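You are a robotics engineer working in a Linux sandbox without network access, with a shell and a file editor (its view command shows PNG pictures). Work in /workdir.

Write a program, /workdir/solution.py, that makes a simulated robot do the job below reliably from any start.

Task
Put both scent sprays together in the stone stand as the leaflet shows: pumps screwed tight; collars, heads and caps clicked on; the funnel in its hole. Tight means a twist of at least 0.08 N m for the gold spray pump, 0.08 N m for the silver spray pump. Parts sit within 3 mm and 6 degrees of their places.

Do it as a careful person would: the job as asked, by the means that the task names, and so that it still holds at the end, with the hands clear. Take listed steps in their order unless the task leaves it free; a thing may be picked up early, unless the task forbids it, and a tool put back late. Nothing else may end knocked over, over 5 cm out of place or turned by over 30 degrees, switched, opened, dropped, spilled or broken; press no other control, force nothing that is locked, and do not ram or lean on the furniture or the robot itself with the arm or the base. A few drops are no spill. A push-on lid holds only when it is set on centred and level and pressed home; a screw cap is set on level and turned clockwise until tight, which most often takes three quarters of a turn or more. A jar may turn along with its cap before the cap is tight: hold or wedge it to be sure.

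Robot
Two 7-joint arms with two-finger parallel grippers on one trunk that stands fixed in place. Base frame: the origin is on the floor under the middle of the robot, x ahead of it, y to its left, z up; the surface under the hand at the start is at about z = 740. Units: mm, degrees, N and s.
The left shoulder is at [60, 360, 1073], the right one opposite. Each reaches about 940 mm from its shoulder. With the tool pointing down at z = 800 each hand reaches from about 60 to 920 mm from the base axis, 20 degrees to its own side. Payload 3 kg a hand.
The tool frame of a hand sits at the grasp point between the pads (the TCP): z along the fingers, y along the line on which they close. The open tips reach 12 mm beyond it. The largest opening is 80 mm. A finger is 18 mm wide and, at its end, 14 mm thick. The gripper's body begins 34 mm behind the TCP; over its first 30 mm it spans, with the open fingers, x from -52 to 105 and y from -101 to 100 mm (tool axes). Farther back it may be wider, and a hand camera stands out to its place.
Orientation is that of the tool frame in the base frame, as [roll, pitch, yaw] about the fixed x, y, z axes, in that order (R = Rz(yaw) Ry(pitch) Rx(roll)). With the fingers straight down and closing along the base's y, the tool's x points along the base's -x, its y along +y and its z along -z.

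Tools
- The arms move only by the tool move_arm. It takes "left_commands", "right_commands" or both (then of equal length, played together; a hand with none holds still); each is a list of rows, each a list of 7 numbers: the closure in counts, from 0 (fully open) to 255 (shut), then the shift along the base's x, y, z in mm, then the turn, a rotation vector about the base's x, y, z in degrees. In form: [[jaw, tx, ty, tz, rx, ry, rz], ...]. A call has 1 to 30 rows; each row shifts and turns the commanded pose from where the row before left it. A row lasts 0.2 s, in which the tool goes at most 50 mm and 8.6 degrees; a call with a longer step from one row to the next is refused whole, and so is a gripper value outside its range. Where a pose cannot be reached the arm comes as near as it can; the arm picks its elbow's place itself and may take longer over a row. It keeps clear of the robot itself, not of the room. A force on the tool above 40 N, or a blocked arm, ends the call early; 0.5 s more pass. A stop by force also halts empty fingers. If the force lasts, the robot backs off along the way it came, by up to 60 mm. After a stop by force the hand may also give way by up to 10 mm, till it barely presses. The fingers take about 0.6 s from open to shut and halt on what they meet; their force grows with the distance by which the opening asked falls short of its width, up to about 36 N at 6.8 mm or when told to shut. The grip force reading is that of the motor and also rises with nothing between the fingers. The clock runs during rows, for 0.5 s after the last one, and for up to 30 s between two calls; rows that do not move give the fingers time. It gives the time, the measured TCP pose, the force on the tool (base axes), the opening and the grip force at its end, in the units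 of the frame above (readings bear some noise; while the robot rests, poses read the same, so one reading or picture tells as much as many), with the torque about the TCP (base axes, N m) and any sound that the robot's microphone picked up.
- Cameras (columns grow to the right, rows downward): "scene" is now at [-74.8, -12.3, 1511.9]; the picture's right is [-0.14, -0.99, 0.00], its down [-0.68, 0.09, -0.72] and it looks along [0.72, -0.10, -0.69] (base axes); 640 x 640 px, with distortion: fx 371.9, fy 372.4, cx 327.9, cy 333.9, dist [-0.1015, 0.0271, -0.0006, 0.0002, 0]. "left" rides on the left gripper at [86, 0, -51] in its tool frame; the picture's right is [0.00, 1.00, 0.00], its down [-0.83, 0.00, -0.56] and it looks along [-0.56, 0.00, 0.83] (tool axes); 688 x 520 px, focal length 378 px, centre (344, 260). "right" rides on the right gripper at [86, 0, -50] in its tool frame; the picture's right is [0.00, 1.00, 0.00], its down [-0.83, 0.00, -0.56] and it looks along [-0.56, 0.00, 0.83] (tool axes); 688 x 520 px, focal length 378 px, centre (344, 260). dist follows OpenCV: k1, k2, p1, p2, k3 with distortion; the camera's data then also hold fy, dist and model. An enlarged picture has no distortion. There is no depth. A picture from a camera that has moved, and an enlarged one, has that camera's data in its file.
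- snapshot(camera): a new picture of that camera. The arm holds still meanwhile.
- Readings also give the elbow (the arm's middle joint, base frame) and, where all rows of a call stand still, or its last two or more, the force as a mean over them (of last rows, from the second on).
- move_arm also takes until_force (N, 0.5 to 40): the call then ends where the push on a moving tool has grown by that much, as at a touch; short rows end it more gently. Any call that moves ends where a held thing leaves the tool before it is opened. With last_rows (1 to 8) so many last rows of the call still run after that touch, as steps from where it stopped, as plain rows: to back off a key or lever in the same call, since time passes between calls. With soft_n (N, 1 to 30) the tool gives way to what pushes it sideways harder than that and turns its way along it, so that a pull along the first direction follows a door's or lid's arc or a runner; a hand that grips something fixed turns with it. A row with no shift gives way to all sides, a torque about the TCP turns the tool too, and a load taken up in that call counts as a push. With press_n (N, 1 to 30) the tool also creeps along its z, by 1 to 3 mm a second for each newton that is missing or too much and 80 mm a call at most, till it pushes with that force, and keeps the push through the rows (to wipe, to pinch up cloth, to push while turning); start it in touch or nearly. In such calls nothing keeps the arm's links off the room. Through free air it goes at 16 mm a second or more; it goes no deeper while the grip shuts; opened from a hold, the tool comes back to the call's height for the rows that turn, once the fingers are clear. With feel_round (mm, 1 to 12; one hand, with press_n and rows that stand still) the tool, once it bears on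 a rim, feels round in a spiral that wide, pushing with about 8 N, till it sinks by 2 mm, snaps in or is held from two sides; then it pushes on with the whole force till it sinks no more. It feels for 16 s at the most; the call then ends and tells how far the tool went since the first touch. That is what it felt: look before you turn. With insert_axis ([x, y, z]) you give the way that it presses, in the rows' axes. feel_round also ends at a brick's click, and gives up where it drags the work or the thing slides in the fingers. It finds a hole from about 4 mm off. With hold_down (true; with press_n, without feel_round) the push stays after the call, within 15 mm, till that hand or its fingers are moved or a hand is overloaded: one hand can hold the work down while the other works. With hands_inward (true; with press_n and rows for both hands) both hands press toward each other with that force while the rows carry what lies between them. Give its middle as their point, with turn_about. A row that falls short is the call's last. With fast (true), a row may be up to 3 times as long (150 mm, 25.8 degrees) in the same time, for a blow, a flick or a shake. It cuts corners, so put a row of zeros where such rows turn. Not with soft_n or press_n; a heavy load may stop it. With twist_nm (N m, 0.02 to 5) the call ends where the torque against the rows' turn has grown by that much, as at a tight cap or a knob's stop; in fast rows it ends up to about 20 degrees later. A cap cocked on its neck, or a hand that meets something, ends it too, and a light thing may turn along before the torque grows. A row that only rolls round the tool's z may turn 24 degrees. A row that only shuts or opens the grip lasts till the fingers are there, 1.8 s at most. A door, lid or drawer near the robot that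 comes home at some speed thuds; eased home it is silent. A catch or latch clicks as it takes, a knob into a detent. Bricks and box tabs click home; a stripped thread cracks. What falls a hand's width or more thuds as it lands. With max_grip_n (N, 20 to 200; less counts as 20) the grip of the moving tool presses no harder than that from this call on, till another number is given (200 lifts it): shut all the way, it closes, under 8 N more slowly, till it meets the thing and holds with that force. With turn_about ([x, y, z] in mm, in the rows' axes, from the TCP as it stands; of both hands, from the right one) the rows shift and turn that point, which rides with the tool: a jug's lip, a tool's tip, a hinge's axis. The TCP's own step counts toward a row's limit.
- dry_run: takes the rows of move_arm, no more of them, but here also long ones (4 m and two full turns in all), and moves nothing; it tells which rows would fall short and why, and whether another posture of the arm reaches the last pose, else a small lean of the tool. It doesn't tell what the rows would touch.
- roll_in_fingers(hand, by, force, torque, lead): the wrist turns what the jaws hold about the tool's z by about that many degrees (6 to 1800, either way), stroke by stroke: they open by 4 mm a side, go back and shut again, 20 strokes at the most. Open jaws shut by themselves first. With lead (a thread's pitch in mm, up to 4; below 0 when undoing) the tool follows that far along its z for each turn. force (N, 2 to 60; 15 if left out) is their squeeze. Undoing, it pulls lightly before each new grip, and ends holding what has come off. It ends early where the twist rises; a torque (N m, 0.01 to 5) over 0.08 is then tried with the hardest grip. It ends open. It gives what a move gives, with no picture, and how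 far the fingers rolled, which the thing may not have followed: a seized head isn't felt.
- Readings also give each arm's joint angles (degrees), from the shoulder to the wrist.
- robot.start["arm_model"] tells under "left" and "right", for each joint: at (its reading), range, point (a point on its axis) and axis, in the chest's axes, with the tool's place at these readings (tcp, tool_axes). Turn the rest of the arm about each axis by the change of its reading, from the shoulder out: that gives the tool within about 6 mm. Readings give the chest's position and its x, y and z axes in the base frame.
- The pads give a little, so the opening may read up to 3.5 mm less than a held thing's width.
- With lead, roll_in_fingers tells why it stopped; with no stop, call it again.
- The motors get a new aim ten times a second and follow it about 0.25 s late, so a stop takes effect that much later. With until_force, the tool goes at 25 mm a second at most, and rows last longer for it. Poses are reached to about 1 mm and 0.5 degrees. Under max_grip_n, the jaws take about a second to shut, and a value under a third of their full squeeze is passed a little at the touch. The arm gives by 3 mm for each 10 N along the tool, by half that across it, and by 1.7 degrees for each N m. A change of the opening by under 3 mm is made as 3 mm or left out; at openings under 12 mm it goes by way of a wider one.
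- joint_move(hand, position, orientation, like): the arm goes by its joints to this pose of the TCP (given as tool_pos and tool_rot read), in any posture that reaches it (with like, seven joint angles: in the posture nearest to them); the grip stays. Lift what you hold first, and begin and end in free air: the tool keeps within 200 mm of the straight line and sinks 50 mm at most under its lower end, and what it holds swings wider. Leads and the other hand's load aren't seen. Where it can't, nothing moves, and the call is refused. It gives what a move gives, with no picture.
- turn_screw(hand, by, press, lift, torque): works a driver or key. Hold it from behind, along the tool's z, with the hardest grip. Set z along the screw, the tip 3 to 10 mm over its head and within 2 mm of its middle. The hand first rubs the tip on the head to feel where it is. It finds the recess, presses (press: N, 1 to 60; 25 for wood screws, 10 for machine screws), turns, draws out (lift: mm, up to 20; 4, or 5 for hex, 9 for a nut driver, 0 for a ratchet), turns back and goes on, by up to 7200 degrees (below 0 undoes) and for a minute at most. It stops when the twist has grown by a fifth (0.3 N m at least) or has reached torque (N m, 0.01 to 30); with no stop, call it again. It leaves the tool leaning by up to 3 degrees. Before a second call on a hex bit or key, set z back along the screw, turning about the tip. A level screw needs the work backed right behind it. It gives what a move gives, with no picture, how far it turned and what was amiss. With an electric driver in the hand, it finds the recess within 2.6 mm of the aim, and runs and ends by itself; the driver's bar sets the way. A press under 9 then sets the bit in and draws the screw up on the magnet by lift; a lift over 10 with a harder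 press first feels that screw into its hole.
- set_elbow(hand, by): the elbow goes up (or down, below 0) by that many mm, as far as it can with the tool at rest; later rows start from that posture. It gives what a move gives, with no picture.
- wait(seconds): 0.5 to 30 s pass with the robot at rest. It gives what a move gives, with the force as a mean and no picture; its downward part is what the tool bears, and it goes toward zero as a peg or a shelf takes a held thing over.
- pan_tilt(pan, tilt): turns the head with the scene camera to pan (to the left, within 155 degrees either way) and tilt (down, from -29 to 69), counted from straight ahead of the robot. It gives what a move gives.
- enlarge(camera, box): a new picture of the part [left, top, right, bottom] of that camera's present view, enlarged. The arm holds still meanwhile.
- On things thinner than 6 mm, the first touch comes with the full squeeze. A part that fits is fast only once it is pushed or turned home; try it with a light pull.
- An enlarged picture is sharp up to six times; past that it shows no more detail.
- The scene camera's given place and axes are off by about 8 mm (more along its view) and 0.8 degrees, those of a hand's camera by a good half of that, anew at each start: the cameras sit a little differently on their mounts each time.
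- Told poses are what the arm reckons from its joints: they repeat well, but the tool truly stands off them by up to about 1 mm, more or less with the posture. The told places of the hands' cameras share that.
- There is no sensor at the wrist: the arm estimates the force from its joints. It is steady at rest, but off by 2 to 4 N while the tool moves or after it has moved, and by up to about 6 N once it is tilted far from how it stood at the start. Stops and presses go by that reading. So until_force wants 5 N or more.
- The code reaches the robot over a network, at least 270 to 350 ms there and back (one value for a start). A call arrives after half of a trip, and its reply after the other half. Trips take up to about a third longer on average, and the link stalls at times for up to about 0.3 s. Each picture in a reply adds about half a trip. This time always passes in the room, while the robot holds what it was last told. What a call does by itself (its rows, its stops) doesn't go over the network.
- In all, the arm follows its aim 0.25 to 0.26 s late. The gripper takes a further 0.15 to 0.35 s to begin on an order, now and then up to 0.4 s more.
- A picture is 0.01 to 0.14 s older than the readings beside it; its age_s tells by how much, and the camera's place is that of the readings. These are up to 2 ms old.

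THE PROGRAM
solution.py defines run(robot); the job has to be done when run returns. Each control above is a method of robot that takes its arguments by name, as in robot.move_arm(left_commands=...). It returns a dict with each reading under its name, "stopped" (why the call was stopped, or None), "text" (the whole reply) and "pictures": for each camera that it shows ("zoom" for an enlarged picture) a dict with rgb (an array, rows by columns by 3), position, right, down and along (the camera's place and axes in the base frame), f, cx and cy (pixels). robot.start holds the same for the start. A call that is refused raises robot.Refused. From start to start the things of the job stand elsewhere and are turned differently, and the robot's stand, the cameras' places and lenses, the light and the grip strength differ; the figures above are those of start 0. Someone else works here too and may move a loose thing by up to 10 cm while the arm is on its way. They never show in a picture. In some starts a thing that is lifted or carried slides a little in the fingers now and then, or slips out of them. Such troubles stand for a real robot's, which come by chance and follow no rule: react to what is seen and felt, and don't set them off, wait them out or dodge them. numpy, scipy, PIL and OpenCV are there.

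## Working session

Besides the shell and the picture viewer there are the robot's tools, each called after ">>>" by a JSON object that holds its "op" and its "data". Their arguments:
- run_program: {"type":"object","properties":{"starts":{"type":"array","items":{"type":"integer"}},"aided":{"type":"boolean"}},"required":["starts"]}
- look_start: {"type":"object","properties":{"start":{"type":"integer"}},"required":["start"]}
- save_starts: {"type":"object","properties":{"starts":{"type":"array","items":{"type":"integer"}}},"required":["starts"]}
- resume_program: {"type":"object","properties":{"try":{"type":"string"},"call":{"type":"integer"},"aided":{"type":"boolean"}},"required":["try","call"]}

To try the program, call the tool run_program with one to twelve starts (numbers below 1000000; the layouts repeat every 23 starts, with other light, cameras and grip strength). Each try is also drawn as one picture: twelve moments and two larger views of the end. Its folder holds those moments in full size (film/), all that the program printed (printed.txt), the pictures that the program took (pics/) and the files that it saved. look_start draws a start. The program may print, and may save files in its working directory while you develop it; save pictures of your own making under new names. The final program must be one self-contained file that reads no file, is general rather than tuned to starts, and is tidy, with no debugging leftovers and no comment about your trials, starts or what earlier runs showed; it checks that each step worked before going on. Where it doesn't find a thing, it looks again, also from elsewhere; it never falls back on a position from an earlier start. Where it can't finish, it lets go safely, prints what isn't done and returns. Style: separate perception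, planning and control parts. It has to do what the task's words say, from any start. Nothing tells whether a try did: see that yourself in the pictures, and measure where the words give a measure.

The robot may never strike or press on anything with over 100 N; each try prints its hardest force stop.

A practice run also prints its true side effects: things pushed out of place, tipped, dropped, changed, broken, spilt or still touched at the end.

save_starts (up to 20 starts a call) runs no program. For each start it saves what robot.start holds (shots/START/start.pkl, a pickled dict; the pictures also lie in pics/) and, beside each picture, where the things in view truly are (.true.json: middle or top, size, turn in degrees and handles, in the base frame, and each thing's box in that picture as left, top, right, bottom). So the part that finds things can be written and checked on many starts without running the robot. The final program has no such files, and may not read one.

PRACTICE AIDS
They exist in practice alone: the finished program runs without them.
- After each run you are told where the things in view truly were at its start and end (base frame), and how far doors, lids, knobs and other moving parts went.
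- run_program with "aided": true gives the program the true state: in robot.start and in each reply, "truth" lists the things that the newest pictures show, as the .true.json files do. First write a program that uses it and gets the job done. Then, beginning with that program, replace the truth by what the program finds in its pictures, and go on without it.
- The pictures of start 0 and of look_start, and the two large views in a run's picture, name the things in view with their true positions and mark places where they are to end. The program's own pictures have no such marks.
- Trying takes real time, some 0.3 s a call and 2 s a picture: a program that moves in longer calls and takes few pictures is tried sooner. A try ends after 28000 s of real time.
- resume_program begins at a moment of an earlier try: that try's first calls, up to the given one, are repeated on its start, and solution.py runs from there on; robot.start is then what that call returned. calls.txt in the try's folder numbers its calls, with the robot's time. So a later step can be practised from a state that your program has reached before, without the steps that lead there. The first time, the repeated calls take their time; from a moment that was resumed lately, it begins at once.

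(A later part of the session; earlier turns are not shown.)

```bash
cd /workdir && ls && wc -l src/* && cat src/25_find.py
```

```text
build.py
ctx.sh
dev
dv.py
ed.py
lg.sh
lib.py
mk.sh
mont.py
pics
runs
rv.py
shots
show.py
solution.py
src
st.sh
start0
tmp
   24 src/00_head.py
  240 src/10_shapes.py
  163 src/15_things.py
  235 src/20_fit.py
  193 src/25_find.py
  165 src/27_camera.py
  432 src/30_plan.py
  125 src/40_arm.py
  406 src/50_job.py
 1983 total
def colour_masks(view):
    """For each colour of the job's things, where it shows."""
    redness, yellowness = np.moveaxis(view.tint(), -1, 0)
    masks = {"gold": (yellowness > 0.22) & (redness < 0.45),
             "red": (redness > 0.25) & (yellowness < 0),
             "blue": (yellowness < -0.26) & (redness < 0.1)}
    fringe = cv2.dilate((masks["red"] | masks["blue"]).astype(np.uint8), np.ones((7, 7))) > 0
    masks["grey"] = (yellowness < -0.05) & (np.abs(redness + 0.03) < 0.1) & ~fringe
    return masks


@dataclass
class Spot:
    """A patch of one colour that no known thing explains."""
    mask: np.ndarray
    pixel: np.ndarray   # the middle of its bulk
    point: np.ndarray   # about where that is in the room
    area: float         # in square mm


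def spots_in(world, view, colour):
    """The patches of a colour that lie wholly in a picture, largest first."""
    bearers = [item for item in (world.stand, world.rack) if item.colour != colour]
    mask = colour_masks(view)[colour] & view.in_work_area() & view.without(*bearers).uncovered(3)
    _, labels, stats, centres = cv2.connectedComponentsWithStats(mask.astype(np.uint8))
    spots = []
    for label in 1 + np.argsort(-stats[1:, cv2.CC_STAT_AREA])[:20]:
        scale = view.scale_at(view.on_level(centres[label], TABLE + 10))
        area = stats[label, cv2.CC_STAT_AREA] / scale ** 2
        if area > 35 and view.contains(np.cumsum(stats[label, :4].reshape(2, 2), axis=0), 0).all():
            patch = labels == label
            width = round(scale * max(2 * math.sqrt(area), 18)) | 1
            bulk = cv2.blur(patch.astype(np.float32), (width, width), borderType=cv2.BORDER_CONSTANT)
            pixel = np.argwhere(bulk > 0.97 * bulk.max()).mean(axis=0)[::-1]
            spots.append(Spot(patch, pixel, view.on_level(pixel, TABLE + 10), area))
    return spots


def may_be(item, spot):
    """Whether a spot is of a size that this thing can show."""
    return 0.1 < spot.area / item.shape.radius ** 2 < 4.5 or item.kind is KINDS["pump"] and 80 < spot.area < 900


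def stances(world, view, item, spot):
    """The ways in which a thing may rest where a spot shows, each as a list of poses."""
    kind = item.kind
    supports = [(None, TABLE, lean) for lean in kind.leans]
    for support, top in ((world.stand, TABLE + STAND_HEIGHT), (world.rack, TABLE + RACK_HEIGHT)):
        if item.base and support.known:
            supports += [(support, top, lean) for lean in kind.leans]
            supports += [(support, top - SPOUT, 0)] * (kind is KINDS["funnel"])
    for support, level, lean in supports:
        height = apply(resting(kind, (0, 0), level, 0, lean), (0, 0, kind.hub))[2]
        x, y, _ = view.on_level(spot.pixel, height)
        if support and support.shape.pieces[0].distance(apply(inverse(support.pose), (x, y, TABLE + 10))) > 6:
            continue
        period = kind.period if lean % 180 == 0 else 360
        count = max(1, math.ceil(period / kind.turn_step))
        yield [resting(kind, (x, y), level, period * k / count, lean) for k in range(count)]


def settled(view, shape, place, step):
    """Fits the pose of a thing that rests on something."""
    lying = 20 < lean_of(place) < 160
    axes = turn([0, 0, heading(place[:3, 2])]) if lying else np.eye(3)
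    place = refined(view, shape, place, (3, 3, 0.1, 0.01, 0.01, 5), (1.6 * step, step), axes)
    return refined(view, shape, place, (2, 2, 0.3, 0.01, 1.0 if lying else 0.01, 3), (0.6 * step, 0.5, 0.35), axes)


def followed(view, shape, place, step, reach, turning):
    """Fits anew a resting thing that may be up to 'reach' off: (score, pose).

    Its height is left some play, as the hand may truly be higher or lower than it reads.
    """
    lying = 20 < lean_of(place) < 160
    axes = turn([0, 0, heading(place[:3, 2])]) if lying else np.eye(3)
    spread, reaches = (2, 2, 0.8, 0.01, 1.0 if lying else 0.01, turning), (2 * step, step + 0.2, 0.5, 0.3, 0.3)
    shifts = grid(spaced(reach, step), spaced(reach, step), [0]) @ view.camera[:3, :3].T
    rough = best_shift(view, shape, place, shifts, step)[1]
    return best_of(view, shape, [refined(view, shape, place, spread, reaches, axes, (start - place)[:3, 3])
                                 for start in (place, rough)])


def on_axis(view, part):
    """Fits a part over its seat. One picture tells its height only if it is taken to be on the seat's axis."""
    step, axes = part.kind.step / 2, turn([0, 0, heading(view.eye - part.goal[:3, 3])])
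    shifts = (grid([0], spaced(2, step), spaced(part.kind.entry, step)) + part.kind.entry / 2 * UP) @ axes.T
    places = [refined(view, part.shape, start, (0.001, 1, 3, 2, 0.05, 1), (3 * step, step, 0.5, 0.3, 0.3), axes)
              for start in (part.goal, best_shift(view, part.shape, part.goal, shifts, step)[1])]
    return best_of(view, part.shape, places)


def sight_score(view, shape, place):
    """The edge score, lowered if much of the shape is hidden."""
    return edge_score(view, shape, place) * math.sqrt(min(view.share_shown(shape, place) / 0.7, 1))


def share_coloured(view, item, place):
    """How much of a thing's outline is filled with its colour."""
    outline = view.silhouette(item.shape, place)
    return (colour_masks(view)[item.colour] & outline).sum() / (outline.sum() + 1)


def likeness(view, shape, place, spot):
    """How well a pose explains both the edges and a patch of colour, from 0 to 1, and how many edges it has."""
    explained = (view.silhouette(shape, place, 2) & spot.mask).sum() / spot.mask.sum()
    return sight_score(view, shape, place) * explained, len(view.edges(shape, place)[0])


def recognise(world, view, items, spot):
    """Which of these things a spot shows and how it lies: (likeness, thing, pose)."""
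    found, sight = [(0.0, None, None)], spot.point - view.eye
    for item in items:
        step, shape, results = item.kind.step, world.whole(item), []
        options = list(stances(world, view, item, spot))
        if item.last_pose is not None and (view.silhouette(shape, item.last_pose) & spot.mask).any():
            options.append([item.last_pose])
        # The spot may be the thing's top alone, which shows farther off than the thing is.
        reach, nearer = 4 + 0.25 * item.shape.radius, 5 * min(math.hypot(*sight[:2]) / -sight[2], 2)
        wide = grid(spaced(reach + nearer, step) - nearer, spaced(reach, step), [0]) @ turn([0, 0, -heading(sight)])
        for poses, shifts in itertools.product(options, (step * grid((-1, 0, 1), (-1, 0, 1), [0]), wide)):
            rough = sorted((best_shift(view, shape, place, shifts, step) for place in poses), key=lambda r: -r[0])
            places = [settled(view, shape, place, step) for _, place in rough[:2]]
            results += [(*likeness(view, shape, place, spot), place) for place in places]
        if item.base and item.base.known and spot.mask[view.silhouette(shape, item.goal)].sum() > spot.mask.sum() / 2:
            place = on_axis(view, item)[1]
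            score, shown = likeness(view, shape, place, spot)
            results.append((1.15 * score, 2 * shown, place))
        score, _, place = max(results, key=lambda r: (r[0] - 0.2) * r[1] ** 0.3)
        found.append((score, item, place))
    return max(found, key=lambda r: r[0])


def meeting_points(lines, fewest):
    """The points over the table at which some lines of sight (an eye and a point each) meet, the clearest first."""
    lines, found = np.reshape(lines, (-1, 2, 3)), []
    while len(lines):
        eyes, ways = lines[:, 0], lines[:, 1] - lines[:, 0]
        points = np.vstack([eyes + ways * (TABLE + z - eyes[:, 2:]) / ways[:, 2:] for z in np.arange(8, TALLEST, 4)])
        misses = np.linalg.norm(np.cross(points[:, None] - eyes, ways), axis=2) / np.linalg.norm(ways, axis=1)
        best = (np.exp(-(misses / 12) ** 2).sum(axis=1) - np.abs(points[:, 2] - TABLE - 20) / 400).argmax()
        meeting = misses[best] < 24
        found += [points[best]] * int(meeting.sum() >= fewest)
        lines = lines[~meeting]
    return found


def hiding_places(world, part):
    """Where to look for a part: at unexplained patches of its colour and at other parts, near where it last was."""
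    points = meeting_points([line for colour, *line in world.glimpses if colour == part.colour], 1)
    points += [other.hub for other in world.loose()]
    last = part.pose if part.known else part.last_pose
    if last is not None:
        points.sort(key=lambda point: math.dist(point, apply(last, part.kind.hub * UP)))
    return [point for k, point in enumerate(points) if all(math.dist(point, other) > 30 for other in points[:k])]


def any_stance(views, item, point):
    """Finds a thing near a point, however it is propped, from two pictures: (score, pose)."""
    kind, shape, step, rough = item.kind, item.shape, item.kind.step, []
    steepest = min(max(kind.leans) + 60, 180)
    across = grid(spaced(20, step), spaced(20, step), [0]) @ views[0].camera[:3, :3].T
    for lean in range(0, steepest + 1, 10):
        period = max(360 * math.sin(math.radians(lean)), kind.period)
        for yaw in np.linspace(0, 360, 1 + int(period / kind.turn_step), endpoint=False):
            rotation = turn([0, 0, yaw]) @ turn([0, lean, 0])
            first, place = best_shift(views[0], shape, pose(point, rotation) @ pose(-kind.hub * UP), across, step)
            sight = apply(place, kind.hub * UP) - views[0].eye
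            along = spaced(24, step)[:, None] * sight / np.linalg.norm(sight)
            second, place = best_shift(views[1], shape, place, along, step)
            rough.append((first + second, place))
    starts, found = [(1, place) for _, place in sorted(rough, key=lambda r: -r[0])[:10]], []
    if item.known:
        starts.append((1.2, item.pose))     # where it is believed to be counts a little more
    for weight, place in starts:
        sightings = [(view, shape, functools.partial(nudged, place)) for view in views]
        place = nudged(place, fit(sightings, 6 * [6], (2 * step, 1.5 * step, step, 0.6, 0.35)))
        possible = (lean_of(place) <= steepest and apply(place, shape.corners)[:, 2].min() > TABLE - 4
                    and max(share_coloured(view, item, place) for view in views) > 0.1)
        found.append((possible * weight * min(sight_score(view, shape, place) for view in views), place))
    return max(found, key=lambda r: r[0])


def find_leaflet(view):
    """The leaflet stands at the back of the table and faces the robot: (score, pose)."""
    shifts = grid(spaced(160, 8), spaced(280, 8), [0])
    rough = [best_shift(view, LEAFLET, pose((930, y, TABLE), turn([0, 0, yaw])), shifts, 8)
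             for y in (-100, 100) for yaw in spaced(24, 3)]
    places = [refined(view, LEAFLET, place, (10, 10, 0.5, 0.05, 0.05, 3), (12, 8, 5, 3))
              for _, place in sorted(rough, key=lambda r: -r[0])[:4]]
    return max(((edge_score(view, LEAFLET, place, 1.5), place) for place in places), key=lambda r: r[0])
```

```bash
cd /workdir && cat src/27_camera.py && cat rv.py
```

```text
SURE = 0.36     # a fit with a score over this is believed


class Camera:
    """A hand's camera. What it finds goes into the world."""

    def __init__(self, arm, world):
        self.arm, self.world = arm, world
        self.lens = arm.robot.start["pictures"][arm.side]
        axes = Rotation.from_matrix(np.column_stack([self.lens[key] for key in ("right", "down", "along")]))
        self.mount = inverse(arm.pose) @ pose(self.lens["position"], axes.as_matrix())
        self.table_tint = (0, 0)

    def picture(self, points=None):
        """The whole picture, or the part of it that shows these points, enlarged."""
        if points is None:
            return self.arm.robot.snapshot(camera=self.arm.side)["pictures"][self.arm.side]
        wide = View(self.lens, self.arm.pose @ self.mount)
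        pixels = wide.project(points)
        size = wide.size * np.clip((np.ptp(pixels, axis=0) / wide.size).max(), 1 / 6, 0.9)
        corner = np.clip((pixels.min(axis=0) + pixels.max(axis=0) - size) / 2, 0, wide.size - size)
        box = [int(value) for value in (*corner, *(corner + size))]
        return self.arm.robot.enlarge(camera=self.arm.side, box=box)["pictures"]["zoom"]

    def view(self, points=None):
        covers = self.arm.hand() + self.world.known()
        return View(self.picture(points), self.arm.pose @ self.mount, covers, self.table_tint)

    def view_of(self, points, margin):
        corners = grid(*zip(np.min(points, axis=0) - margin, np.max(points, axis=0) + margin))
        return self.view((corners + np.mean(corners, axis=0) * 0.2) / 1.2)

    def view_of_seat(self, part):
        """A close view of a part together with its seat and the top of what bears that."""
        around = ring(36, STAND_HEIGHT - part.seat[2]) if part.base is self.world.stand else ring(24, 45 - part.seat[2])
        return self.view_of(np.vstack([apply(part.pose, part.shape.corners), apply(part.goal, around)]), 6)

    def calibrate(self):
        """Learns from the open fingers where the camera truly sits. Tells whether that worked."""
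        wide = View(self.picture(), self.mount)
        marks = finger_marks(self.arm.opening).points
        close_ups = [View(self.picture(apply(self.arm.pose, grid((-14, 14), (y - 14, y + 14), (-22, 14)))), self.mount)
                     for y in (marks[:, 1].min() + 17, marks[:, 1].max() - 17)]
        mount, score = camera_mount(wide, close_ups, self.arm.opening)
        if score > 0.55:
            self.mount = mount
        return score > 0.55

    def overview(self):
        """A look from high up, which also shows the table's colour and the leaflet."""
        view = self.view()
        if not self.world.leaflet.known:
            score, place = find_leaflet(view)
            if score > 0.55:
                self.world.leaflet.put(place)
                view.covers[self.world.leaflet] = place
        view.table_tint = (0, 0)
        self.table_tint = view.table_tint = np.median(view.tint()[view.in_work_area() & view.uncovered()], axis=0)
        return view

    def scan(self, view):
        """Forgets the things that a wide view shows to be gone, and looks for all that are missing."""
        for item in self.world.known():
            if item.carrier is None and item.colour and self.is_gone(view, item):
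                view = view.without(*self.world.with_riders(item))
                item.lose()
        for colour in ("red", "blue", "gold", "grey"):
            for spot in spots_in(self.world, view, colour)[:8]:
                items = [item for item in self.world.items
                         if item.colour == colour and item.offset is None and may_be(item, spot)]
                if items and self.identify(items, spot):
                    view.covers.update({item: item.pose for item in self.world.known()})
                else:
                    self.world.glimpses.append((colour, view.eye, spot.point))

    def is_gone(self, view, item):
        view = view.without(*self.world.with_riders(item))
        if view.share_shown(item.shape, item.pose, 3) < 0.75 or view.scale_at(item.hub) < 0.8:
            return False
        return share_coloured(view, item, item.pose) < 0.08 or edge_score(view, item.shape, item.pose, 2.5) < 0.25

    def can_see(self, item):
        view = View(self.lens, self.arm.pose @ self.mount, self.arm.hand() + self.world.known())
        return view.without(item).share_shown(item.shape, item.pose) > 0.25

    def identify(self, items, spot):
        """Takes a close look at a spot and tells whether it is one of these things."""
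        view = self.view_of([spot.point], 0.9 * max(item.shape.radius for item in items) + 28)
        spots = spots_in(self.world, view, items[0].colour)
        spots = [other for other in spots if math.dist(other.point, spot.point) < 25 and other.area > spot.area / 3]
        if not spots:
            return False
        score, item, place = recognise(self.world, view, items, spots[0])
        if score > SURE:
            item.found_at(place)
        return score > SURE

    def sort_out(self, views, colour, near):
        """Makes out the parts of a heap in two close views. Those in it may all have moved."""
        heap = [part for part in self.world.loose() if math.dist(part.hub, near) < 40]
        views = [view.without(*heap) for view in views]
        lines = [(view.eye, spot.point) for view in views for spot in spots_in(self.world, view, colour)]
        points = [point for point in meeting_points(lines, 2) if math.dist(point, near) < 60]
        point = min(points or [near], key=lambda point: math.dist(point, near))
        parts, made_out = heap + [part for part in self.world.parts if part.offset is None], []
        for score, place, part in sorted(((*any_stance(views, part, point), part) for part in parts),
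                                         key=lambda r: -r[0]):
            if score > SURE and not any(other.contains(apply(place, part.kind.hub * UP)) for other in made_out):
                part.found_at(place)
                part.in_heap = True
                made_out.append(part)

    def track(self, item, view=None):
        """Measures a resting thing anew. Gives how far it was off, or None if it isn't there."""
        shape, step = self.world.whole(item), item.kind.step
        view = (view or self.view_of(apply(item.pose, shape.corners), 12)).without(*self.world.with_riders(item))
        score, place = followed(view, shape, item.pose, step / 2, 4 * step, 4)
        if score < SURE:
            return None
        before = item.hub
        item.put(place, item.carrier)
        return math.dist(before, item.hub)

    def track_seat(self, part, view):
        """Measures a part's seat anew, in a close view. Tells whether it is still there."""
        stand = self.world.stand
        group = [item for item in self.world.with_riders(stand) if item is not part]
        # A flacon has play in its pocket, and what sits on it shows more clearly than its glass.
        nearest = [stand] if part.base is stand else [item for item in group if item.carrier is part.base]
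        found = False
        for shown, reach in ((group, 4), (nearest or [part.base], 1.2)):
            goal = part.goal
            shape = joined([(item.shape, inverse(goal) @ item.pose) for item in shown])
            level = goal if found else pose((TABLE - stand.pose[2, 3]) * UP) @ goal
            score, place = followed(view.without(*shown), shape, level, 0.4, reach, 0.5 if stand in shown else 0.01)
            if score > SURE:
                stand.put(place @ inverse(goal) @ stand.pose)
                view, found = view.with_moved(*group), True
        return found and max(score, edge_score(view.without(part.base), part.base.shape, part.base.pose, 0.8)) > SURE

    def measure_held(self, part, view, leeway=24):
        """Measures how a part lies between the fingers, where it may have slid, or turned by up to 'leeway'."""
        view, axes, step = view.without(part), self.arm.pose[:3, :3], part.kind.step / 2
        across = np.cross(part.hub - view.eye, axes[:, 1])
        shifts = spaced(10, step)[:, None] * across / np.linalg.norm(across)
        turned = [self.arm.pose @ pose(rotation=turn([0, angle, 0])) @ part.offset
                  for angle in spaced(leeway, 100 * step / part.shape.radius)]
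        rough = sorted(((*best_shift(view, part.shape, place, shifts, step), place) for place in turned),
                       key=lambda r: -r[0])
        spread, reaches = (2, 0.2, 2, 1.5, min(leeway / 2, 3), 0.3), (2 * step, step, step, 0.5, 0.3, 0.3)
        places = [refined(view, part.shape, place, spread, reaches, axes, (start - place)[:3, 3])
                  for _, start, place in [(0, part.pose, part.pose)] + rough[:5]]
        score, place = best_of(view, part.shape, places)
        if score > SURE:
            part.put(place, self.arm)
        return score > SURE

    def measure_seated(self, part, view):
        """Measures a part that should be on its seat, or on the way down to it."""
        score, place = on_axis(view.without(part), part)
        if score > SURE:
            part.put(place, part.base)
        return score > SURE


# replay helpers for saved views
from dv import *
import sys,cv2
def rundir(d='-'):
    return sorted(glob.glob('/workdir/runs/*'))[-1] if d=='-' else sorted(glob.glob(f'/workdir/runs/{int(str(d).split(":")[0]):03d}_start'+(str(d).split(':')+['*'])[1]))[-1]
def load(d='-'): return pickle.load(open(rundir(d)+'/views.pkl','rb'))
class FakeArm:
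    known,carrier=True,None
    def __init__(s,r): s.pose=r['tool']; s.opening=r['opening']; s.side=r['side']
    def rides_on(s,_): return False
    def hand(s): return [Thing(FINGER, s, p) for p in finger_poses(s.opening)] + [Thing(PALM, s, pose())]
def rebuild(r):
    W=World(); arm=FakeArm(r); by={i.name:i for i in W.items}
    for i in W.items:
        if i.name in r['world']:
            P,c=r['world'][i.name]; i.put(P, by[c] if c in by else (arm if c==r['side'] else None))
    rgb=cv2.imdecode(r['jpg'],1)
    v=View(dict(rgb=rgb,f=r['f'],cx=r['c'][0],cy=r['c'][1]),r['cam'],arm.hand()+W.known(),r['tint'])
    return W,by,arm,v
def sheet(V,idx,out='tmp/m.png',cols=4,w=450):
    ims=[]
    for k in idx:
        r=V[k]; W,by,arm,v=rebuild(r); fits=dict(r['fits'])
        for n,P in fits.items(): 
            if by[n].carrier is None or not by[n].known or 1: v.covers[by[n]]=P
        im=None
        for n,P in fits.items():
            vv=v.without(by[n]); 
            if im is not None: vv.rgb=np.array(im)
            im=overlay(vv,[(by[n].shape,P)],f"{k} "+list(fits)[0])
        ims.append(im if im is not None else overlay(v,[],str(k)))
    mont(ims,out,cols,w)
if __name__=='__main__':
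    V=load(sys.argv[1]); idx=[]
    for a in sys.argv[2].split(','):
        idx+=list(range(int(a.split('-')[0]),int(a.split('-')[-1])+1))
    sheet(V,[i for i in idx if i<len(V)],cols=int(sys.argv[3]) if len(sys.argv)>3 else 4,w=int(sys.argv[4]) if len(sys.argv)>4 else 450)
```

```bash
cd /workdir && cat src/50_job.py
```

```text
# =============================================================================
# 5. The job
# =============================================================================

TIGHT = 0.2     # N m: well over the 0.08 that is asked for
PITCH = 2.0
LIGHT_GRIP, FIRM_GRIP = 20, 60
LOOKOUTS = np.array([[540, 190, 1040, 0, 8], [430, 150, 1040, 0, -8], [660, 330, 1040, -10, 0],
                     [520, 380, 1000, 20, -5], [620, 40, 1040, -40, 0], [400, 60, 1000, -50, -15],
                     [640, 420, 960, -70, 10]], float)


class Job:
    def __init__(self, robot):
        self.world = World()
        self.arms = [Arm(robot, side) for side in ("left", "right")]
        self.cameras = {arm: Camera(arm, self.world) for arm in self.arms}
        self.planner = Planner(self.world, self.arms)
        self.setbacks = dict.fromkeys(self.world.parts, 0)      # since each part was last searched for
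        self.aim = None     # the arm at work and the pose that it is going for

    # ---- getting about

    def travel(self, arm, goal):
        """Takes a hand over the goal, and as far down to it as is free. The other hand makes way."""
        for other in self.arms:
            if other is not arm:
                self.park(other)
        self.fly(arm, goal)

    def park(self, arm):
        if math.dist(arm.spec[:3], arm.reach.rest[:3]) > 20:
            self.fly(arm, arm.reach.rest)
        if arm.twisted:
            arm.untangle()

    def fly(self, arm, goal):
        part = self.held_by(arm)
        load = apply(part.offset, part.shape.corners) if part else None
        way = self.planner.route(arm, arm.spec, goal, part, load)
        if not arm.can_follow(way):
            arm.untangle()
            way = self.planner.route(arm, arm.spec, goal, part, load)
        if way[0][2] > arm.spec[2] + 3:
            arm.rise(way[0][2] - arm.spec[2], 15)
        if not part:
            arm.jaw = 0
        arm.move(way[1])

    def held_by(self, arm):
        return next((part for part in self.world.parts if part.carrier is arm), None)

    # ---- looking

    def prepare(self):
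        """Calibrates both cameras on their fingers and takes a first look."""
        for arm, camera in self.cameras.items():
            for lookout in LOOKOUTS[1:4]:
                if camera.calibrate():
                    break
                arm.move(arm.reach.on_side(lookout))
            camera.overview()

    def survey(self):
        """Looks over the table, from one place after another, till nothing is missing."""
        lost = [item.last_pose for item in self.world.items if not item.known and item.last_pose is not None]
        views = [(arm, arm.reach.on_side(lookout)) for lookout in LOOKOUTS for arm in self.arms]
        self.world.glimpses.clear()
        if lost:
            views.sort(key=lambda view: math.dist(view[1][:2] + (60, 0), lost[0][:2, 3]))
        for arm, lookout in views:
            if all(item.known for item in self.world.items):
                return
            if not any(self.held_by(other) for other in self.arms if other is not arm):
                try:
                    self.travel(arm, lookout)
                except (Setback, arm.robot.Refused) as trouble:
                    print(trouble)
                self.cameras[arm].scan(self.cameras[arm].overview())

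    def look_for(self, arm, item):
        """Finds a thing anew from where the hand is, and looks again till it keeps its place."""
        camera = self.cameras[arm]
        for again in range(4):
            if again or not item.in_heap:
                item.lose()
                camera.scan(camera.view())
            if not item.known:
                break
            for _ in range(2):
                moved = camera.track(item)
                if moved is not None and moved < 1.5:
                    return
        raise Setback(f"the {item.name} isn't where it was")

    def inspect(self, arm, part):
        """Looks whether a part is on its seat, and how high."""
        camera = self.cameras[arm]
        view = camera.view_of_seat(part)
        camera.track_seat(part, view)
        if not camera.measure_seated(part, view) or not part.is_on_seat():
            part.lose()
            self.world.stand.lose()
            raise Setback("it isn't on its seat")

    def examine(self, arm, part):
        if part.carrier is part.base:
            self.inspect(arm, part)
        else:
            self.look_for(arm, part)

    def look_from_above(self, part):
        arm, lookout, _ = self.planner.lookouts_at((*part.hub[:2], part.top + 50))
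        self.travel(arm, lookout)
        self.examine(arm, part)

    def search_for(self, part):
        """Looks for a part in heaps, closely and from two sides, then on its seat, where its colour may not show."""
        places = hiding_places(self.world, part)[:4]
        part.lose()
        for point in places:
            arm, *lookouts = self.planner.lookouts_at(point + 90 * UP)
            views = []
            for lookout in lookouts:
                self.travel(arm, lookout)
                views.append(self.cameras[arm].view_of([point], 70))
            self.cameras[arm].sort_out(views, part.colour, point)
            if part.known:
                return
        if part.last_pose is None or math.dist(part.last_pose[:2, 3], part.goal[:2, 3]) > 80:
            raise Setback("it isn't found")
        part.put(part.goal, part.base)
        self.look_from_above(part)

    # ---- the steps for one part

    def approach(self, part, aims):
        """Takes a hand over a part and looks at it, till the plan fits what is seen. Gives that plan, or None."""
        for _ in range(4):
            move = self.planner.plan(part, aims)
            if move is None:
                return None
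            self.aim = move.arm, move.start
            self.travel(move.arm, raised(move.start, part.top + 45 - move.start[2]))
            expected = move.grip_pose(part)
            self.examine(move.arm, part)
            change = difference(move.grip_pose(part), expected)
            if np.linalg.norm(change[:3]) < 6 and np.abs(change[3:]).max() < 5:
                return move
        raise Setback("it keeps lying otherwise than planned")

    def take(self, part, move):
        """Grips a part as planned."""
        arm, camera, seated = move.arm, self.cameras[move.arm], part.carrier is part.base
        arm.open_to(move.grip.width + Planner.SPREAD)
        arm.move(raised(move.grip_pose(part), part.top + 22 - move.grip_pose(part)[2]), step=20)
        for _ in range(3):
            touched = arm.feel_to(move.grip_pose(part))
            if touched and arm.spec[2] > move.grip_pose(part)[2] + 2:
                raise Setback("the fingers met something on the way down")
            if not seated and camera.can_see(part) and camera.track(part) is None:
                part.lose()
                raise Setback("it isn't between the fingers")
            miss = move.grip_pose(part) - arm.spec
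            if np.linalg.norm(miss[:3]) < 1.2 or touched:
                break
        arm.open_to(0)
        narrowest = 0.6 * move.grip.width if move.aim == "away" else move.grip.width - 4
        if not narrowest < arm.opening < move.grip.width + 1.5:
            part.lose()
            raise Setback(f"the fingers shut to {arm.opening} mm, not on the part")
        place = part.pose.copy()
        place[:3, 3] -= arm.pose[:3, 1] * ((part.hub - arm.pose[:3, 3]) @ arm.pose[:3, 1])
        part.put(place, arm)
        arm.sounds.clear()

    def deliver(self, arm, part):
        """Carries a held part over its seat, if this hand can put it there. Gives the hand's yaw, or None."""
        camera = self.cameras[arm]
        for _ in range(3):
            move = self.planner.plan(part, ["seat"]) if part.base.known else None
            if move is None:
                return None
            self.travel(arm, raised(move.end, part.kind.free + 14))
            self.aim = arm, move.end
            view, goal, offset = camera.view(), part.goal, part.offset
            if camera.track(self.world.stand, view) is None:
                self.world.stand.lose()
                self.survey()
            elif not camera.measure_held(part, camera.view_of(apply(part.pose, part.shape.corners), 14)):
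                return None
            elif (math.dist(goal[:3, 3], part.goal[:3, 3]) < 5 and math.dist(offset[:3, 3], part.offset[:3, 3]) < 3
                  and np.linalg.norm(turn_between(offset, part.offset)) < 5):
                return move.end[3] + move.grip.spin
        return None

    def line_up(self, arm, part, yaw, height, tolerance):
        """Holds a part over its seat, correcting by pictures that show both."""
        camera, touches = self.cameras[arm], 0
        for _ in range(5):
            spec = Grip.of_held(part, arm.opening).specs(facing_near(part.kind, part.goal, yaw))[0]
            if arm.feel_to(raised(spec, height)):
                arm.rise(4)
                touches += 1
            if touches == 2:
                raise Setback("it catches on something on the way down")
            view = camera.view_of_seat(part)
            # Once a pump's tube is in the flacon, a picture tells little of how it leans.
            half_hidden = part.kind.fastening == "screw" and part.off_seat()[1] < part.kind.free
            if not (half_hidden and camera.measure_held(part, view, 1) or camera.measure_held(part, view)):
                raise Setback("it can't be made out between the fingers")
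            if not camera.track_seat(part, view.with_moved(part)):
                arm.rise(max(part.kind.free + 14 - part.off_seat()[1], 1))
                part.base.lose()
                self.world.stand.lose()
                raise Setback("its seat isn't where it was")
            beside, above, lean = part.off_seat()
            if beside < tolerance and abs(above - height) < 1.5 and lean < 1.5:
                return

    def insert(self, arm, part, yaw):
        """Lowers a part onto its seat and clicks it on, if it is of that kind."""
        kind = part.kind
        for _ in range(4):
            if part.off_seat()[1] > kind.free > kind.entry:
                self.line_up(arm, part, yaw, kind.free + 4, 1.0)
            self.line_up(arm, part, yaw, kind.entry + 3, 0.45)
            arm.lower(part.off_seat()[1] + 1.5, 1.5)
            self.push_home(arm, part)
            # What is part way on may be wedged: pulling it back could lift the flacon out.
            if arm.heard("snap") or part.is_engaged():
                return
            arm.rise((kind.free if kind.fastening == "screw" else kind.entry) + 4 - part.off_seat()[1], 4)
        raise Setback("it doesn't go in")

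    def push_home(self, arm, part):
        """Pushes a held part lightly and feels round, as long as it sinks. Once it is in, it may be clicked on."""
        if part.off_seat()[1] > part.kind.loose:
            arm.press(8, rows=5)
        before = np.inf
        while part.kind.loose < part.off_seat()[1] < before - 1:
            before = part.off_seat()[1]
            arm.press(10, feel_round=2.5)
        if part.kind.fastening == "click" and part.off_seat()[1] < part.kind.loose:
            for force in (18, 24, 30):
                arm.press(force)
                if arm.heard("snap") or not part.is_engaged():
                    break
            arm.press(2, rows=5)

    def tighten(self, arm, part):
        """Screws a part down. Tells whether it is tight.

        The twist reading is rough, so a stop counts only near where the thread should end.
        """
        if part.locked:     # it stuck too high before: it is cocked on the neck
            arm.screw(-240, -PITCH, FIRM_GRIP, TIGHT)
        left, stops = 360 * (part.off_seat()[1] / PITCH + 0.5), 0
        for _ in range(14):
            rolled, stopped = arm.screw(round(max(left - 150, 90)), PITCH if left > 240 else 0.2,
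                                        LIGHT_GRIP if left > 450 else FIRM_GRIP, TIGHT)
            left -= rolled
            stops += stopped and left < 450
            if stops >= (3 if left > 0 else 2) or left < -450:    # a weak grip only slips at the thread's end
                return True
        return False

    def let_go(self, arm, part, base=None):
        """Opens the fingers and lifts the hand off. Shutting them then tells whether the part clung to one."""
        part.put(part.pose, base)
        width, lift = arm.opening + Planner.LET_GO + 1, max(part.top + 20 - arm.pose[2, 3], 10)
        for wider in (0, 4, 8):
            arm.open_to(width + wider)
            arm.rise(lift, 8)
            arm.open_to(0)
            if arm.opening < 5:
                break
            arm.lower(lift, 3)
        arm.open_to(width)

    def set_down(self, arm, part, spec=None):
        """Puts a held part down at a free place."""
        if spec is None:
            self.survey()
            move = self.planner.plan(part, ["stopover"]) if part.base.known else None
            places = self.planner.relief(part).free_places(1) or [part.hub[:2]]
            spec = move.end if move else arm.spec + (*(places[0] - part.hub[:2]), 0, 0, 0)
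        self.travel(arm, spec)
        arm.lower(part.bottom - TABLE + 1.5, 3)
        self.let_go(arm, part)

    def move_aside(self, part):
        move = self.approach(part, ASIDE)
        if move is None:
            raise Setback("there is no room for the hand")
        self.take(part, move)
        self.set_down(move.arm, part, move.end)

    def make_room(self, part):
        """For a part that can't be gripped: moves its neighbour aside, or draws it out with the fingertips."""
        neighbour = self.planner.hindrance(part)
        if neighbour:
            return self.move_aside(neighbour)
        move = self.planner.drag(part)
        if move is None:
            raise Setback("there is no room for the hand")
        arm = move.arm
        self.aim = arm, move.start
        self.travel(arm, raised(move.start, 30))
        arm.open_to(0)
        arm.lower(arm.spec[2] - move.start[2] + 4, 4)
        part.lose()
        arm.move(arm.spec + move.end - move.start, step=5)
        arm.rise(30)

    def advance(self, part):
        """Takes a part one move nearer to being fastened on its seat."""
        if not part.base.known:
            raise Setback("its seat isn't found")
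        if not part.known or part.carrier is None and self.setbacks[part] >= 2:
            self.setbacks[part] = 0
            return self.search_for(part)
        move = self.approach(part, ANYWHERE)
        if move is None:        # it may have been misjudged from afar
            self.look_from_above(part)
            move = self.approach(part, ANYWHERE)
        if move is None:
            return self.make_room(part)
        arm, was_seated = move.arm, part.carrier is part.base
        self.take(part, move)
        if move.aim != "seat":
            return self.set_down(arm, part, move.end)
        if was_seated:
            self.push_home(arm, part)
            part.locked = part.kind.fastening != "screw" or self.tighten(arm, part)
        else:
            yaw = self.deliver(arm, part)
            if yaw is None:
                return self.set_down(arm, part)
            self.insert(arm, part, yaw)
            part.locked = part.kind.fastening == "rest" or arm.heard("snap")
        self.let_go(arm, part, part.base)
        self.inspect(arm, part)
        _, above, lean = part.off_seat()
        if part.locked and above < part.kind.home and lean < 4:
            part.fastened, part.offset = True, pose(part.seat)

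    def recover(self):
        """Gets both hands empty, both arms into a good posture, and looks for what is missing."""
        for arm in self.arms:
            part = self.held_by(arm)
            if part:
                arm.open_to(0)
                if arm.opening < 5:
                    part.lose()
                elif part.base.known and part.is_on_seat():
                    self.let_go(arm, part, part.base)
                else:
                    self.set_down(arm, part)
            elif arm.jaw == 255:
                arm.open_to(arm.opening + Planner.SPREAD)
            if arm.twisted:
                self.park(arm)
        self.survey()

    def attempt(self, step, *arguments):
        """Runs a step and tells whether it went well. If not, the pose that was being tried is shunned."""
        self.aim = None
        try:
            step(*arguments)
            return True
        except Exception as trouble:    # whatever went wrong, the hands have to be emptied safely next
            print(*[item.name + ":" for item in arguments if isinstance(item, Item)], trouble)
            if self.aim:
                self.planner.shunned[self.aim[0]].append(self.aim[1])
            return False

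    def undone(self):
        return [part for part in self.world.parts if not (part.fastened and part.known)]

    def clear_the_way(self):
        """Fetches out the parts that the growing sprays would shut in."""
        for part in self.planner.boxed_in():
            any(self.attempt(self.recover) and part.known and self.attempt(self.move_aside, part) for _ in range(3))

    def run(self):
        for step in (self.prepare, self.recover, self.clear_the_way):
            self.attempt(step)
        tries = dict.fromkeys(self.world.parts, 0)
        while max(tries.values()) < 14:
            ready = self.attempt(self.recover)
            if not self.undone():
                break
            part = self.undone()[0]
            tries[part] += 1
            if ready and not self.attempt(self.advance, part):
                self.setbacks[part] += 1
        any(self.attempt(self.recover) for _ in range(3))
        for arm in self.arms:
            self.attempt(self.park, arm)
        undone = [part.name for part in self.undone()]
        print("Not done: " + ", ".join(undone) if undone else "Both sprays are put together.")


def run(robot):
    Job(robot).run()
```

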